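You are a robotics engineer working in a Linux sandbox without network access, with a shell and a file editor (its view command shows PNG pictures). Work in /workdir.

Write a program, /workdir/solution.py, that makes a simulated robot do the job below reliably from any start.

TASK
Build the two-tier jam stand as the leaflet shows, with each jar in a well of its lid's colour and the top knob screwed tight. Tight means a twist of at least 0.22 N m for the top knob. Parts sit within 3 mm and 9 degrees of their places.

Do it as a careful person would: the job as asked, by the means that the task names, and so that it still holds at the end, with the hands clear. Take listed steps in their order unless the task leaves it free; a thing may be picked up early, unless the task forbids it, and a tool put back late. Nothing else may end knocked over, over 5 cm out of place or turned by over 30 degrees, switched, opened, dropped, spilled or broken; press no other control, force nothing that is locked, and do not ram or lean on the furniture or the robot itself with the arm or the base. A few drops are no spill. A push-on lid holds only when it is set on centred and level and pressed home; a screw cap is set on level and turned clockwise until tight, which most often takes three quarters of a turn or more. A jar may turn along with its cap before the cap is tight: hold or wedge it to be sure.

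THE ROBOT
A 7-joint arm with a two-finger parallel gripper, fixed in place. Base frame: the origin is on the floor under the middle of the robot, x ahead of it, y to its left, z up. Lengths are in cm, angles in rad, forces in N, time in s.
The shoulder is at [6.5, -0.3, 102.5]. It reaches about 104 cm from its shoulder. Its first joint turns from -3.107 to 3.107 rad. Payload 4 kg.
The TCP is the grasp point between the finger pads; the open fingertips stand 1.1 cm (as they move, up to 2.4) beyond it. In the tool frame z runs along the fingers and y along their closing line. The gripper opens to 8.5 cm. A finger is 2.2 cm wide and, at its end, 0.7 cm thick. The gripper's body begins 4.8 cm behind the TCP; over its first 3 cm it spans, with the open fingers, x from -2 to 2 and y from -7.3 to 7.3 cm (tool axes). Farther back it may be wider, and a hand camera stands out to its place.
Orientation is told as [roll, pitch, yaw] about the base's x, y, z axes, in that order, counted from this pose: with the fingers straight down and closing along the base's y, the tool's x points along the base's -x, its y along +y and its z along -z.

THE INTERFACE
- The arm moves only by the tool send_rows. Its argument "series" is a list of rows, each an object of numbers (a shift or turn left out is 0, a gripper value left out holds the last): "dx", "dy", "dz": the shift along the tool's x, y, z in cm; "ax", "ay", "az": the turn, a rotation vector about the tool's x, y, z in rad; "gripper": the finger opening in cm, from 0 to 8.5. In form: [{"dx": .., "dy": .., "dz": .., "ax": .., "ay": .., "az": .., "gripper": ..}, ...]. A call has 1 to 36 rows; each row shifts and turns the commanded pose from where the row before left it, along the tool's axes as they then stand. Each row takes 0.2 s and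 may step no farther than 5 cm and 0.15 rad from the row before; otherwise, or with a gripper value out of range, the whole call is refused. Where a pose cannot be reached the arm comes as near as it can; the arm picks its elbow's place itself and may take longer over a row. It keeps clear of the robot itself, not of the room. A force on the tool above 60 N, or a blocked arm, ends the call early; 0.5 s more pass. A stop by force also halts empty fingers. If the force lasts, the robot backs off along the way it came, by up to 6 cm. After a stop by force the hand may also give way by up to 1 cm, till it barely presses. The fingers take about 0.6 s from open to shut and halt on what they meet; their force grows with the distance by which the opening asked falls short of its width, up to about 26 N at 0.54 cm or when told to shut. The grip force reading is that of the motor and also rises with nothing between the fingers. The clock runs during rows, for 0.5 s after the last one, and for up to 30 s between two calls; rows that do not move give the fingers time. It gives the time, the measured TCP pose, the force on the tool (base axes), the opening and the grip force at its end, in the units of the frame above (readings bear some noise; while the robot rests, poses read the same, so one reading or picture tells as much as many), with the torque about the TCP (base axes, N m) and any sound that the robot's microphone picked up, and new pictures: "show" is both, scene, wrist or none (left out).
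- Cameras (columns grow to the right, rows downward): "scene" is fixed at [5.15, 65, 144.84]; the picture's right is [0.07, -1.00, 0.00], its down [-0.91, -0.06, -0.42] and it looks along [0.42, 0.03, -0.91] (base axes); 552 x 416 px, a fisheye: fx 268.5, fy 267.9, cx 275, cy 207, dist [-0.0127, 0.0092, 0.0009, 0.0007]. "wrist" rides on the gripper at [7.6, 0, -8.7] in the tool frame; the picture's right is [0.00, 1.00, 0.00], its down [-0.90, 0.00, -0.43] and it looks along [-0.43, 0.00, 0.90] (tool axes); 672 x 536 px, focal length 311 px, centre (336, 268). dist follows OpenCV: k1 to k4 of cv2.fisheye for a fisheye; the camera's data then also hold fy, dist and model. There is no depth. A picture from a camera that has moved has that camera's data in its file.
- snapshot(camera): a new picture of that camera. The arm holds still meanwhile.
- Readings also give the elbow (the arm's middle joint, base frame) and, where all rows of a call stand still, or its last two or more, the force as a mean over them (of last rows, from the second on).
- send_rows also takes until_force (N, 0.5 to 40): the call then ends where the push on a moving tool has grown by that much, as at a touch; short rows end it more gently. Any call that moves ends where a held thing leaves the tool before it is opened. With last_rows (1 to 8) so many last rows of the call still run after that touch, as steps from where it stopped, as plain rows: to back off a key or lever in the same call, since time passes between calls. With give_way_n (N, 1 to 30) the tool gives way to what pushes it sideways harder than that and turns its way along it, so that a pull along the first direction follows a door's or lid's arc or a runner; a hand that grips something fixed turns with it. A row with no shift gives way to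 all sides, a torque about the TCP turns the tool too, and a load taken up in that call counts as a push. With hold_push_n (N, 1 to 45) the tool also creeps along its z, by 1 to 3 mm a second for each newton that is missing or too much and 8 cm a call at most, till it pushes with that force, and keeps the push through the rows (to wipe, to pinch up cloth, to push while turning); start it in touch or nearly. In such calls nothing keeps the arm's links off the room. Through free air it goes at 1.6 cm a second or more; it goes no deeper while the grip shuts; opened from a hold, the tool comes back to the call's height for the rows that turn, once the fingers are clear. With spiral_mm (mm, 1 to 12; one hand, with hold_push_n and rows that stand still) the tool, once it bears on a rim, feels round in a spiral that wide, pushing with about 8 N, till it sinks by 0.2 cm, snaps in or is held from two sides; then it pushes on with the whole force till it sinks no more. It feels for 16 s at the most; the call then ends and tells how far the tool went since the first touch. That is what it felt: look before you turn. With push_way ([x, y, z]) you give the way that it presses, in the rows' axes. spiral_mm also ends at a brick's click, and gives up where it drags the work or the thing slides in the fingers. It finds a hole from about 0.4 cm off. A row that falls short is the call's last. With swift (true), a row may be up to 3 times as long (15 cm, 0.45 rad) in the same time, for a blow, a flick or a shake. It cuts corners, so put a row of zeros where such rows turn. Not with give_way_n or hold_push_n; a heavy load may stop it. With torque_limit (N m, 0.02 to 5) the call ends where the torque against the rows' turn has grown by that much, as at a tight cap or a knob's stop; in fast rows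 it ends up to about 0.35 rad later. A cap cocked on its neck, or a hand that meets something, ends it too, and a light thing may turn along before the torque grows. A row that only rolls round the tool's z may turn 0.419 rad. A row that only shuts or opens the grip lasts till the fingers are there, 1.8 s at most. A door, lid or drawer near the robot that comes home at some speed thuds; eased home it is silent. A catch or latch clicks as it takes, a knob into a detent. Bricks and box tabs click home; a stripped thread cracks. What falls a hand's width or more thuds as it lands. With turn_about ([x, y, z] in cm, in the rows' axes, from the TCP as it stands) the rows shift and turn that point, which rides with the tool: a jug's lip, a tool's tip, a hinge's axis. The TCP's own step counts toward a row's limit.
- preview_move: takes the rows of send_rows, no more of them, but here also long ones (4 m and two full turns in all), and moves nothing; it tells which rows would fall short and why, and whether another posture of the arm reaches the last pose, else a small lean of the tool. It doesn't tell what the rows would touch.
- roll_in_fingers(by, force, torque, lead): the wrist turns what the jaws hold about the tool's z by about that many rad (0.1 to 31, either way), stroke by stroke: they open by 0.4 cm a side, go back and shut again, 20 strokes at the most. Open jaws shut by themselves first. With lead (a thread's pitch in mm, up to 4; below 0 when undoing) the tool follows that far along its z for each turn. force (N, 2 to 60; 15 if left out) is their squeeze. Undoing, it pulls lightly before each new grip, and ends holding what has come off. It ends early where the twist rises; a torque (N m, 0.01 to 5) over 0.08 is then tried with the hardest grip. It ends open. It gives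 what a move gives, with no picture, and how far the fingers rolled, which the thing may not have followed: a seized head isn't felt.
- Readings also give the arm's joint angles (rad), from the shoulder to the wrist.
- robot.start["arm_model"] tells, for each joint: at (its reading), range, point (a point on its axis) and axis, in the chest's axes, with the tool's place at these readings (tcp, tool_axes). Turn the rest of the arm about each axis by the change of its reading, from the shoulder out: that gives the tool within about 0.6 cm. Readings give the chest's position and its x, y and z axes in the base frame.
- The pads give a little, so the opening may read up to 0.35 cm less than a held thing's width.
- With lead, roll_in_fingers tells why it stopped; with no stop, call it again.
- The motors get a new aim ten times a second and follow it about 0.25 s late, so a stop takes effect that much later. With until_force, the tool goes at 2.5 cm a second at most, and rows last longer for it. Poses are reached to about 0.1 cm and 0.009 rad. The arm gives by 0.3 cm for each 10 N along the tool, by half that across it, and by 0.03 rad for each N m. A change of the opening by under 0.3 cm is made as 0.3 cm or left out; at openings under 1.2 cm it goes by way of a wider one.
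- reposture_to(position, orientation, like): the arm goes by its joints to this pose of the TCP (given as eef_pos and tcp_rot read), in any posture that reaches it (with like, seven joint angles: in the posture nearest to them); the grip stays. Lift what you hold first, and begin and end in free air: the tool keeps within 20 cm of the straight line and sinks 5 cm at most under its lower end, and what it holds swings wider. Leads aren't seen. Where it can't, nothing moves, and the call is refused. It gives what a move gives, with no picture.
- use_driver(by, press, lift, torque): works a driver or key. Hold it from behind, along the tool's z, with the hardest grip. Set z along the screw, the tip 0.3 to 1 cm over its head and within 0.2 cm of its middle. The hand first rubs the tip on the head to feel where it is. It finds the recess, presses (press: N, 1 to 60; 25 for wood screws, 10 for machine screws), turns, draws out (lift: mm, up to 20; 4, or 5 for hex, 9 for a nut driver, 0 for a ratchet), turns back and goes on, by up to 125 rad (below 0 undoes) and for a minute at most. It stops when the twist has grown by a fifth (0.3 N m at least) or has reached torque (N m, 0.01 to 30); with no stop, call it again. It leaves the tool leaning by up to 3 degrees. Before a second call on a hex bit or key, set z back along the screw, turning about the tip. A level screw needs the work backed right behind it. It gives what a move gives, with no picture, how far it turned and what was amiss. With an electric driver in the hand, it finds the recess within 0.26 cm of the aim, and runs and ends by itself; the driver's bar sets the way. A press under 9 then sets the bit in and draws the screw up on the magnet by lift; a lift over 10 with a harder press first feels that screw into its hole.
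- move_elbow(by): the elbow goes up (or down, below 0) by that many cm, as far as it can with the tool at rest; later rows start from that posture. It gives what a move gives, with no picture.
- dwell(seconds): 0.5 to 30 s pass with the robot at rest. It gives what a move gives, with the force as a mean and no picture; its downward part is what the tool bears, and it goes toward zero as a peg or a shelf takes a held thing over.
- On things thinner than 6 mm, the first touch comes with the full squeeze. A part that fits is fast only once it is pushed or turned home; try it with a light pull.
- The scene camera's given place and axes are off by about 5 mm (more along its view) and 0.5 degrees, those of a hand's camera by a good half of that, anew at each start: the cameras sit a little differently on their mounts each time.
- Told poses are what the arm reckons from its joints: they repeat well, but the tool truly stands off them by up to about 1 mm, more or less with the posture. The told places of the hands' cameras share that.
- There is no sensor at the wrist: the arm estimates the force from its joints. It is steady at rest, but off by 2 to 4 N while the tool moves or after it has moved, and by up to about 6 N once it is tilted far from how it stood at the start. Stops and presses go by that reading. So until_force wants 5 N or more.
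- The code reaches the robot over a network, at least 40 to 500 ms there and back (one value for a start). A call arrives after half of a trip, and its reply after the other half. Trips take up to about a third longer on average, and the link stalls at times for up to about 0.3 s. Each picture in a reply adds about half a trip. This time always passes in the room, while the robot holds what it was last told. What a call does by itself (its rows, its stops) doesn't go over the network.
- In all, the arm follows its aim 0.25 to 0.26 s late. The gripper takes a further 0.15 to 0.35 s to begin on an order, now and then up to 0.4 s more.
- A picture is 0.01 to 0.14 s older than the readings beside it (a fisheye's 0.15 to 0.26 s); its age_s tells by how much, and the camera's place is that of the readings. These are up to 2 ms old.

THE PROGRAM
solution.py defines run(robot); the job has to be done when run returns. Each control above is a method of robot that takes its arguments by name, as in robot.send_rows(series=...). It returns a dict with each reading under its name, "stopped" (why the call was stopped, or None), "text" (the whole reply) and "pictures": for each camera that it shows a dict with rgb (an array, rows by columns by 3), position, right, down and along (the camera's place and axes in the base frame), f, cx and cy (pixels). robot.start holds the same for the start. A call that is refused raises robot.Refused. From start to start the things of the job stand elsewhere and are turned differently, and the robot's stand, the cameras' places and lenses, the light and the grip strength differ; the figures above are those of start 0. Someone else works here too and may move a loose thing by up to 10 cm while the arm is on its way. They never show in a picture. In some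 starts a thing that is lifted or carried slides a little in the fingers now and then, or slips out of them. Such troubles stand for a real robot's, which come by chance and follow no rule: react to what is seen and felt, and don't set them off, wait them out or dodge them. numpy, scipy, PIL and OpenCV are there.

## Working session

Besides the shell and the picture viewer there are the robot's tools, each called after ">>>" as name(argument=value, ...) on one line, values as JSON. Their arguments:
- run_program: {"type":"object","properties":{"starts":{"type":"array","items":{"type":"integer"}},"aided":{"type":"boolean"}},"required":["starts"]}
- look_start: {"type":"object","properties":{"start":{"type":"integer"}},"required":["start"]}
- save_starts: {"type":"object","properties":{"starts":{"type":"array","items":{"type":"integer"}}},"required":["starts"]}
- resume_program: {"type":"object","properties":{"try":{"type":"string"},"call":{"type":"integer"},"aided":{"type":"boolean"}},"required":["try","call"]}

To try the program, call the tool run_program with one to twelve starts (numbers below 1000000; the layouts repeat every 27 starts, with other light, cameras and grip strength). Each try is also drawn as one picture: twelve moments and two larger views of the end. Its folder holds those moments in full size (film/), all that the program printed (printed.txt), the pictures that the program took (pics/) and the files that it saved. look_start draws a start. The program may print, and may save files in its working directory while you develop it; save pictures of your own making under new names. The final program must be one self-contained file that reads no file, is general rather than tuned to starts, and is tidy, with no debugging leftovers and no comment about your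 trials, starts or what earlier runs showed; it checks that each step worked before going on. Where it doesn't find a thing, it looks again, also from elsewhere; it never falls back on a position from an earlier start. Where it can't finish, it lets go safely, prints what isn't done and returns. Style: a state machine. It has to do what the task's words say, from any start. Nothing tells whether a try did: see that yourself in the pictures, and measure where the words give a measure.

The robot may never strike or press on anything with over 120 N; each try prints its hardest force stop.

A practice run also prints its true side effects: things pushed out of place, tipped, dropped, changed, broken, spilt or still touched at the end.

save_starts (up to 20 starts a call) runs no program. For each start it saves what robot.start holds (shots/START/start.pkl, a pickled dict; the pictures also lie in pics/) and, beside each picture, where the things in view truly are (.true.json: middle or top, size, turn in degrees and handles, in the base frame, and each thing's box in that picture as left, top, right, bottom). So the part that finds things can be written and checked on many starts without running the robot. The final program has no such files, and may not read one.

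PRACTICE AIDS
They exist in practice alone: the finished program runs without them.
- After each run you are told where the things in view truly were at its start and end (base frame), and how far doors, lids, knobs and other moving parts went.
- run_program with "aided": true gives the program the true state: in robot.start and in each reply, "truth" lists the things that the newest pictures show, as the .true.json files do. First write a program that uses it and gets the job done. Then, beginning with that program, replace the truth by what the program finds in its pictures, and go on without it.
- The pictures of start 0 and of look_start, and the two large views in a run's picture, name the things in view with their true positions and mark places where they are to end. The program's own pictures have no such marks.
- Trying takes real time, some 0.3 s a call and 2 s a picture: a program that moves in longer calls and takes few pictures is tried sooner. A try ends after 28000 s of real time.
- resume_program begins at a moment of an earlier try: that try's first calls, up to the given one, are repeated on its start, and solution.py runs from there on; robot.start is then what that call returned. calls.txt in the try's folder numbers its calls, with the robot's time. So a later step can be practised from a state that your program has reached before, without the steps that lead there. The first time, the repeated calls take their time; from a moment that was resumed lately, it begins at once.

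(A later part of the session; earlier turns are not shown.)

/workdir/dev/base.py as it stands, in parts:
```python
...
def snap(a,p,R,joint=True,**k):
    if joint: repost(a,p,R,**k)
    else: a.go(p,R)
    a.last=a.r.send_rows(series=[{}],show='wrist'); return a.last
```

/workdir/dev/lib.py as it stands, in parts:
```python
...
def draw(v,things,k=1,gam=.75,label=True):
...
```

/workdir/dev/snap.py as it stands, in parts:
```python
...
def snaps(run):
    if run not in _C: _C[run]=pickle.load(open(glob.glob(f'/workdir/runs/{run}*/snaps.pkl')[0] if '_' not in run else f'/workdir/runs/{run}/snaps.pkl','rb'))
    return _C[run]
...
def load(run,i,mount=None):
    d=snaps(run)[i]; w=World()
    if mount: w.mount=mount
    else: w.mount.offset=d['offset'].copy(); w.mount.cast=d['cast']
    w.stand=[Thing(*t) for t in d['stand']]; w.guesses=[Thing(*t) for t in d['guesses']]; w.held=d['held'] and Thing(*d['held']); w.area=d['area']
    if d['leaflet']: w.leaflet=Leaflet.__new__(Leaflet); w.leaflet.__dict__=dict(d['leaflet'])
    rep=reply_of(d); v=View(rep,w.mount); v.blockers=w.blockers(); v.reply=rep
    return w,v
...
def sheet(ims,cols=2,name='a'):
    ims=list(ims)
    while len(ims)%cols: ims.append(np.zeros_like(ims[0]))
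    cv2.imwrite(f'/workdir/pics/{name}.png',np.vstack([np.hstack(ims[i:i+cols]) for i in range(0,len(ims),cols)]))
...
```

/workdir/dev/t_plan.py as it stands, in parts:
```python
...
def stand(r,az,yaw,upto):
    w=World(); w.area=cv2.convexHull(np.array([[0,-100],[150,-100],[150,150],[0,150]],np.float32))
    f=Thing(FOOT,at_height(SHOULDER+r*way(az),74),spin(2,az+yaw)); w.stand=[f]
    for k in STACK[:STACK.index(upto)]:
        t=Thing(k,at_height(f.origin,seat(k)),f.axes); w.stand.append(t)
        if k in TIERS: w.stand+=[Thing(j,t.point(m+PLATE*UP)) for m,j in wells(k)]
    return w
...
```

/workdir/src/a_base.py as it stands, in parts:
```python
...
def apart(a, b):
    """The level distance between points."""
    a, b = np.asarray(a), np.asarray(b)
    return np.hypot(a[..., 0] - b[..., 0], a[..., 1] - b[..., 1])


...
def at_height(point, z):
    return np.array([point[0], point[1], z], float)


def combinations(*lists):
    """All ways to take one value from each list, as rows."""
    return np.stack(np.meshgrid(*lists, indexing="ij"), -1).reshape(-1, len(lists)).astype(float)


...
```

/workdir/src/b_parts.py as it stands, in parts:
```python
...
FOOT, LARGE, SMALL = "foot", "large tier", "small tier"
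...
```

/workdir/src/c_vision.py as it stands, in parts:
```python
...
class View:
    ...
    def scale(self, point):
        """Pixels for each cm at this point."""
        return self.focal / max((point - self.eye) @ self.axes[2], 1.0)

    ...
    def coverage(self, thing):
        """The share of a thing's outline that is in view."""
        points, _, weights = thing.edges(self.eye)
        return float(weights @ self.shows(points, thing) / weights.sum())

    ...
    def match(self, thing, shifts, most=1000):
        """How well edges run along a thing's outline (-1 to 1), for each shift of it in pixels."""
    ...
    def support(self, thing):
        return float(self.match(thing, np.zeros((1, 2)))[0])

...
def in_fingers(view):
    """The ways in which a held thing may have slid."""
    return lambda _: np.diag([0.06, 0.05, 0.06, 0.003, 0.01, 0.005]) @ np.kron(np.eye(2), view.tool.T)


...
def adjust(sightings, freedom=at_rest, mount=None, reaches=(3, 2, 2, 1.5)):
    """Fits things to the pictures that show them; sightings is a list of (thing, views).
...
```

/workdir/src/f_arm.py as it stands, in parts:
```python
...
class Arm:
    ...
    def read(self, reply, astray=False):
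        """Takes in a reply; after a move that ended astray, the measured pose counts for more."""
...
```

View /workdir/pics/a.png

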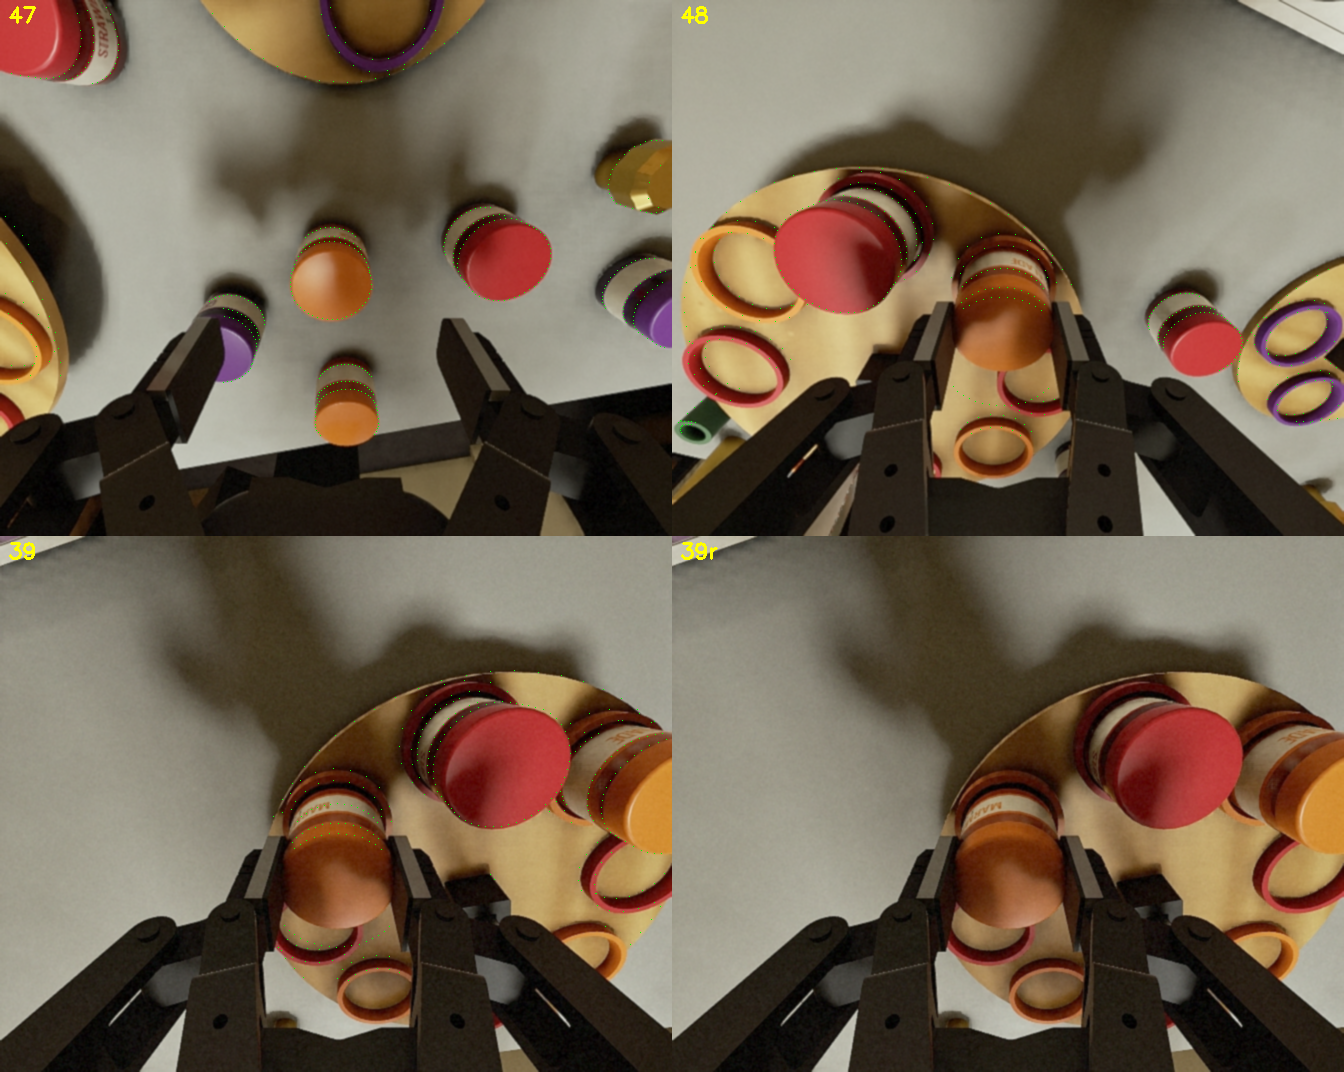

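View /workdir/runs/015_start3/film.png

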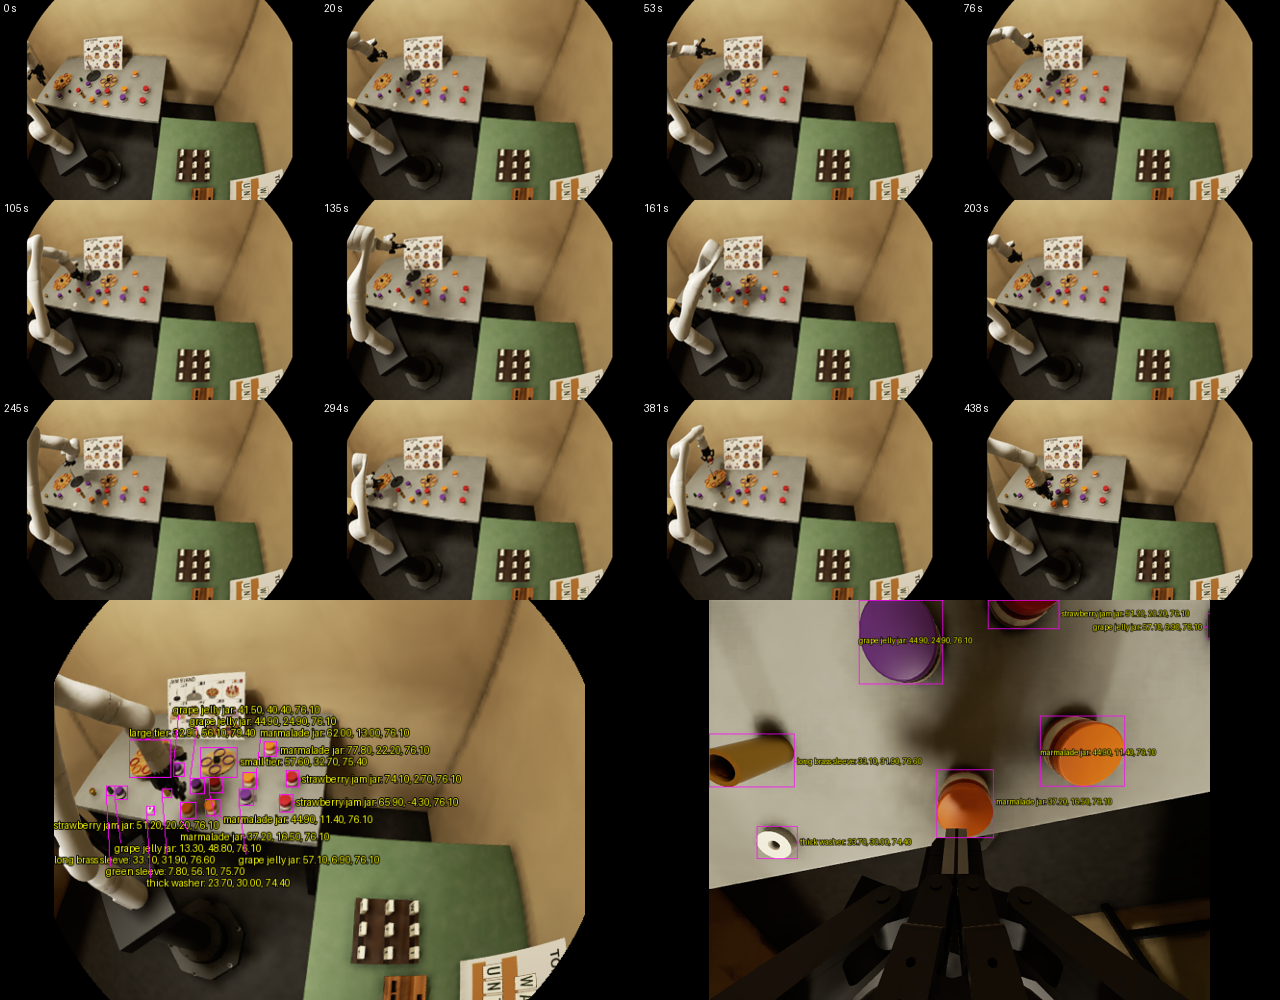

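```bash
cd /workdir && cat dev/lib.py | head -40; cat > dev/t_sup.py <<'EOF'
exec(open('/workdir/dev/snap.py').read().split("if __name__")[0])
from collections import defaultdict
R=defaultdict(list); H=defaultdict(list)
for run in ['015_start%d'%i for i in range(6)]:
    S=snaps(run); last=None
    for i,d in enumerate(S[:100]):
        if d['state']=='release' and d['job'][0]!=FOOT:
            w,v=load(run,i)
            t=[t for t in w.stand if t.kind==d['job'][0] and apart(t.origin,d['job'][1])<.1]
            if t:
                t=t[0]; sh=combinations(*[np.linspace(-.3,.3,7)*v.scale(t.middle)]*2)
                R[t.kind].append('%.2f/%.2f'%(v.match(t,sh).max(),v.coverage(t)))
        if d['state']=='align' and last!='align':
            w,v=load(run,i); t=w.held
            adjust([(t,[v])],in_fingers(v),reaches=(10,7,5,3,2,1.5))
            H[t.kind].append('%.2f/%.2f'%(v.support(t),v.coverage(t)))
        last=d['state']
print('after release'); [print(k,*v) for k,v in R.items()]
print('held'); [print(k,*v) for k,v in H.items()]
EOF
python dev/t_sup.py; grep -A22 "^TIGHTEN" runs/015_start0/log.txt | cut -c1-700 | head -12; grep -h "post err" runs/015_start*/log.txt | cut -c1-100
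```

```text
import pickle,json,glob,time,sys
for f in sorted(glob.glob('/workdir/src/[a-z]_*.py')): exec(compile(open(f).read(),f,'exec'))
def truth(s): return json.load(open(f'/workdir/shots/{s%27}/pics/000_scene.true.json'))['things']
TN={'jam stand foot':FOOT,'large tier':LARGE,'small tier':SMALL,'strawberry jam jar':RED,'marmalade jar':ORANGE,'grape jelly jar':PURPLE,'short black sleeve':BLACK,'long brass sleeve':BRASS,'green sleeve':GREEN,'thick washer':WASHER,'top knob':KNOB}
def draw(v,things,k=1,gam=.75,label=True):
    im=cv2.resize(((v.rgb/255)**gam*255).astype(np.uint8)[:,:,::-1],None,fx=k,fy=k,interpolation=cv2.INTER_CUBIC)
    for t in things:
        _,uv,n,w,_=v.trace(t)
        for (x,y),ok,ww in zip(uv,sample(v.clear,uv),w): 
            if abs(x)<2000 and abs(y)<2000 and ww>0 and ok>.99: cv2.circle(im,(int(round((x+.5)*k-.5)),int(round((y+.5)*k-.5))),0 if k<2 else 1,(0,255,0),-1)
        if label:
            x,y=v.project(t.middle)*k
            if abs(x)<5000 and abs(y)<5000: cv2.putText(im,f'{t.kind[:3]}{t.score:.2f}',(int(x)+12,int(y)),0,.4,(255,255,0),1)
    return im
def learn_cast(V,m): m.learn_cast(V)
SURV=[(int(f.split('start')[1].split('/')[0]),f) for f in sorted(glob.glob('/workdir/runs/009*/shots.pkl')+glob.glob('/workdir/runs/013*/shots.pkl'))]
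after release
black sleeve 0.26/0.61 0.54/0.64 0.49/0.63 0.56/0.63 0.55/0.61 0.62/0.63
large tier 0.78/0.17 0.64/0.16 0.73/0.21 0.66/0.18 0.70/0.17
red jar 0.75/1.00 0.77/1.00 0.76/1.00 0.82/1.00 0.74/1.00 0.77/1.00 0.82/1.00 0.71/1.00 0.79/1.00 0.84/1.00 0.83/1.00
orange jar 0.81/1.00 0.71/1.00 0.68/1.00 0.76/1.00 0.84/1.00 0.53/1.00 0.73/1.00 0.88/1.00 0.75/1.00
brass sleeve 0.65/0.34 0.45/0.34
small tier 0.66/0.67 0.60/0.60
purple jar 0.87/1.00 0.84/1.00 0.85/1.00 0.86/1.00 0.89/1.00 0.83/1.00 0.74/1.00 0.81/1.00
green sleeve 0.72/0.75 0.72/0.72
washer 0.58/0.77 0.67/0.77
held
brass sleeve 0.46/0.54 0.67/0.61 0.61/0.66
black sleeve 0.63/0.62 0.60/0.61 0.64/0.65 0.65/0.60 0.74/0.60 0.71/0.66
large tier 0.68/0.55 0.67/0.54 0.67/0.56 0.69/0.55 0.69/0.55
red jar 0.87/0.64 0.86/0.50 0.92/0.51 0.92/0.64 0.92/0.64 0.79/0.67 0.95/0.51 0.81/0.63 0.95/0.46 0.87/0.66 0.86/0.48 0.91/0.67 0.86/0.68
orange jar 0.83/0.50 0.83/0.50 0.92/0.50 0.90/0.50 0.82/0.52 0.83/0.63 0.76/0.44 0.85/0.56 0.36/0.65 0.87/0.46 0.28/0.67
small tier 0.63/0.54 0.60/0.55 0.65/0.54
purple jar 0.81/0.64 0.81/0.58 0.87/0.48 0.93/0.47 0.86/0.64 0.80/0.63 0.91/0.64 0.93/0.42 0.90/0.66 0.94/0.52 0.91/0.48 0.92/0.46
green sleeve 0.71/0.75 0.66/0.52 0.40/0.58
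washer 0.69/0.69 0.68/0.71
top knob 0.73/0.60 0.69/0.60 0.59/0.60
TIGHTEN #398 t914.9 pose[50.61, 45.63, 97.46, 0.8, 0.01]
    #399 roll_in_fingers t965.6 pos[50.56, 45.57, 97.27] F[1.8, 0.6, 3.1] M[-0.19, 0.33, -0.03] w5.05 None [] time_s: 965.6 | eef_pos: [50.56, 45.57, 97.27] | tcp_rot: [-0.009, 0.004, 1.359] | contact_force: [1.8, 0.6, 3.1] | mean force: [1.69, 0.53, 3.05] | moment: [-0.19, 0.33, -0.03] | grip_width: 5.05 | grip_force: 0.0 | joint angles: [0.941, 0.887, 0.428, 0.747, -0.318, 1.555, -2.436] | elbow: [25.82, 26.1, 128.91] | chest position: [0.01, 0.01, 102.47] | chest axes: [[1.0, 0.0, 0.0], [0.0, 1.0, 0.0], [0.0, 0.0, 1.0]] | fin
  pic 91 [([50.6, 45.5, 84.3], -46.0, 0)]
    #401 roll_in_fingers t1027.2 pos[50.56, 45.6, 97.07] F[2.5, -1.2, 3.3] M[0.16, 0.36, 0.0] w5.05 None [] time_s: 1027.2 | eef_pos: [50.56, 45.6, 97.07] | tcp_rot: [0.014, 0.012, 1.927] | contact_force: [2.5, -1.2, 3.3] | mean force: [2.61, -0.95, 3.39] | moment: [0.16, 0.36, 0.0] | grip_width: 5.05 | grip_force: 0.1 | joint angles: [0.88, 0.899, 0.26, 0.703, -0.195, 1.574, -1.927] | elbow: [27.51, 25.09, 128.6] | chest position: [0.01, 0.01, 102.47] | chest axes: [[1.0, 0.0, 0.0], [0.0, 1.0, 0.0], [0.0, 0.0, 1.0]] | fingers
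  pic 92 [([50.6, 45.5, 84.3], -46.0, 0)]
    #403 roll_in_fingers t1089.5 pos[50.6, 45.58, 96.89] F[0.9, 1.4, 2.0] M[-0.19, 0.15, 0.0] w4.97 None [] time_s: 1089.5 | eef_pos: [50.6, 45.58, 96.89] | tcp_rot: [0.03, 0.005, 2.491] | contact_force: [0.9, 1.4, 2.0] | mean force: [0.81, 1.9, 1.98] | moment: [-0.19, 0.15, 0.0] | grip_width: 4.97 | grip_force: 0.1 | joint angles: [0.843, 0.909, 0.147, 0.677, -0.106, 1.588, -1.401] | elbow: [28.51, 24.5, 128.2] | chest position: [0.01, 0.01, 102.47] | chest axes: [[1.0, 0.0, 0.0], [0.0, 1.0, 0.0], [0.0, 0.0, 1.0]] | fingers r
  pic 93 [([50.6, 45.5, 84.3], -46.0, 0)]
    #405 roll_in_fingers t1116.8 pos[50.58, 45.61, 96.93] F[1.6, 0.5, 1.0] M[-0.09, 0.36, -0.07] w4.97 the twist at the wrist rose to the torque asked for [] time_s: 1116.8 | eef_pos: [50.58, 45.61, 96.93] | tcp_rot: [-0.019, -0.031, -1.586] | contact_force: [1.6, 0.5, 1.0] | mean force: [1.37, 0.36, 1.09] | moment: [-0.09, 0.36, -0.07] | grip_width: 4.97 | grip_force: 0.0 | joint angles: [0.731, 0.934, -0.234, 0.648, 0.192, 1.611, 0.682] | elbow: [31.49, 22.1, 127.6] | chest position: [0.01, 0.01, 102.47] | chest axes: [[1.0, 0.0, 0.0], [0.0, 1.0, 0.0], [0.0, 0.0, 1.0]] | fi
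  pic 94 [([50.6, 45.5, 84.3], -46.0, 0)]
    #407 roll_in_fingers t1129.8 pos[50.57, 45.6, 96.94] F[1.0, 1.1, 1.1] M[-0.1, 0.22, -0.11] w5.08 the twist at the wrist rose to the torque asked for [] time_s: 1129.8 | eef_pos: [50.57, 45.6, 96.94] | tcp_rot: [-0.012, -0.033, -1.617] | contact_force: [1.0, 1.1, 1.1] | mean force: [1.05, 1.2, 0.8] | moment: [-0.1, 0.22, -0.11] | grip_width: 5.08 | grip_force: 0.0 | joint angles: [0.735, 0.927, -0.227, 0.66, 0.192, 1.6, 0.653] | elbow: [31.3, 22.1, 127.81] | chest position: [0.01, 0.01, 102.47] | chest axes: [[1.0, 0.0, 0.0], [0.0, 1.0, 0.0], [0.0, 0.0, 1.0]] | fingers r
  pic 95 [([50.6, 45.5, 84.3], -46.0, 0)]
    #409 roll_in_fingers t1143.1 pos[50.55, 45.57, 96.94] F[1.7, 1.2, 0.7] M[-0.1, 0.38, 0.04] w5.08 the twist at the wrist rose to the torque asked for [] time_s: 1143.1 | eef_pos: [50.55, 45.57, 96.94] | tcp_rot: [-0.005, -0.031, -1.644] | contact_force: [1.7, 1.2, 0.7] | mean force: [1.79, 1.17, 0.75] | moment: [-0.1, 0.38, 0.04] | grip_width: 5.08 | grip_force: 0.1 | joint angles: [0.737, 0.922, -0.22, 0.67, 0.188, 1.592, 0.625] | elbow: [31.11, 21.99, 128.09] | chest position: [0.01, 0.01, 102.47] | chest axes: [[1.0, 0.0, 0.0], [0.0, 1.0, 0.0], [0.0, 0.0, 1.0]] | fing
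    post err[-0.13, -0.03, 0.0] tilt 0/0.0 dyaw -2.0 sup 0.58 cov 0.49
    post err[-0.12, 0.01, 0.0] tilt 0/0.0 dyaw -2.0 sup 0.48 cov 0.39
    post err[-0.04, 0.09, 0.0] tilt 0/0.0 dyaw -2.0 sup 0.38 cov 0.32
    post err[-0.03, 0.1, 0.0] tilt 0/0.0 dyaw -2.0 sup 0.65 cov 0.38
    post err[-0.13, 0.13, 0.0] tilt 0/0.0 dyaw -2.0 sup 0.55 cov 0.33
    post err[-0.07, 0.09, 0.0] tilt 0/0.0 dyaw -2.0 sup 0.68 cov 0.23
    post err[-0.04, 0.09, 0.0] tilt 0/0.0 dyaw -2.0 sup 0.74 cov 0.25
    post err[0.11, -0.09, 0.0] tilt 0/0.0 dyaw 4.5 sup 0.55 cov 0.46
    post err[0.13, -0.13, 0.0] tilt 0/0.0 dyaw 4.5 sup 0.51 cov 0.39
    post err[0.12, -0.08, 0.0] tilt 0/0.0 dyaw 4.5 sup 0.47 cov 0.32
    post err[0.13, -0.07, 0.0] tilt 0/0.0 dyaw 4.5 sup 0.63 cov 0.38
    post err[0.09, -0.16, 0.0] tilt 0/0.0 dyaw 4.5 sup 0.73 cov 0.33
    post err[0.08, -0.12, 0.0] tilt 0/0.0 dyaw 4.5 sup 0.54 cov 0.21
    post err[0.09, -0.1, 0.0] tilt 0/0.0 dyaw 4.5 sup 0.77 cov 0.25
    post err[-0.11, -0.09, 0.0] tilt 0/0.0 dyaw 2.5 sup 0.60 cov 0.49
    post err[0.06, -0.13, 0.0] tilt 0/0.0 dyaw 3.5 sup 0.51 cov 0.49
    post err[0.04, -0.14, 0.0] tilt 0/0.0 dyaw 3.5 sup 0.45 cov 0.40
    post err[-0.05, -0.3, 0.0] tilt 0/0.0 dyaw 3.5 sup 0.36 cov 0.39
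    post err[0.02, -0.07, 0.0] tilt 0/0.0 dyaw 3.0 sup 0.59 cov 0.48
    post err[0.06, -0.07, 0.0] tilt 0/0.0 dyaw 3.0 sup 0.43 cov 0.39
    post err[-0.04, 0.07, 0.0] tilt 0/0.0 dyaw 3.0 sup 0.64 cov 0.50
    post err[-0.05, 0.09, 0.0] tilt 0/0.0 dyaw 3.0 sup 0.55 cov 0.40
```

```bash
cd /workdir && python - <<'EOF'
exec(open('/workdir/dev/snap.py').read().split("if __name__")[0])
out=[]
for run in ['015_start0','015_start1']:
    S=snaps(run)
    for i,d in enumerate(S):
        if d['state']=='tighten':
            w,v=load(run,i); k=w.held; k.axes=np.eye(3); k.origin=at_height(w.stand[0].origin,93.0)
            fits=[]
            for z in np.arange(92.4,94.6,.1):
                k.origin[2]=z; fits.append((v.match(k,combinations(*[(-1.5,0,1.5)]*2)).max(),z))
            k.origin[2]=max(fits)[1]; z0=k.origin[2]
            adjust([(k,[v])],lambda _: np.diag([.05,.05,.5,0,0,0]))
            print(run,i,'tcp z %.2f'%v.tcp[2],'scan %.2f fit %.2f sup %.2f'%(z0,k.origin[2],v.support(k)),np.round(k.origin[:2]-w.stand[0].origin[:2],2))
            if i in(91,95) and run[-1]=='0': out.append(draw(v,[k]+w.stand[-2:],k=2)[400:936,336:1008])
sheet(out)
EOF
ls runs/015_start0/pics | tail -3; tail -4 runs/015_start0/calls.txt | cut -c1-600
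```

```text
015_start0 91 tcp z 97.27 scan 93.60 fit 93.58 sup 0.57 [-0.01 -0.06]
015_start0 92 tcp z 97.06 scan 93.30 fit 93.31 sup 0.69 [-0.03 -0.03]
015_start0 93 tcp z 96.90 scan 93.10 fit 93.10 sup 0.64 [ 0.01 -0.04]
015_start0 94 tcp z 96.93 scan 93.10 fit 93.12 sup 0.71 [0.   0.05]
015_start0 95 tcp z 96.93 scan 93.10 fit 93.12 sup 0.72 [0.01 0.04]
015_start0 96 tcp z 96.94 scan 93.20 fit 93.13 sup 0.70 [-0.    0.04]
015_start1 92 tcp z 97.28 scan 93.60 fit 93.62 sup 0.44 [-0.03  0.04]
015_start1 93 tcp z 97.11 scan 93.30 fit 93.38 sup 0.54 [-0.07  0.01]
015_start1 94 tcp z 96.94 scan 93.10 fit 93.08 sup 0.69 [-0.06  0.01]
015_start1 95 tcp z 96.97 scan 93.10 fit 93.14 sup 0.67 [-0.01  0.  ]
015_start1 96 tcp z 96.97 scan 93.00 fit 93.13 sup 0.68 [ 0.   -0.02]
015_start1 97 tcp z 96.95 scan 93.10 fit 93.15 sup 0.64 [ 0.   -0.03]
462_wrist.png
464_wrist.json
464_wrist.png
409 1143.1 s roll_in_fingers
410 1143.9 s send_rows
411 1145.2 s send_rows
412 1148.2 s send_rows
```

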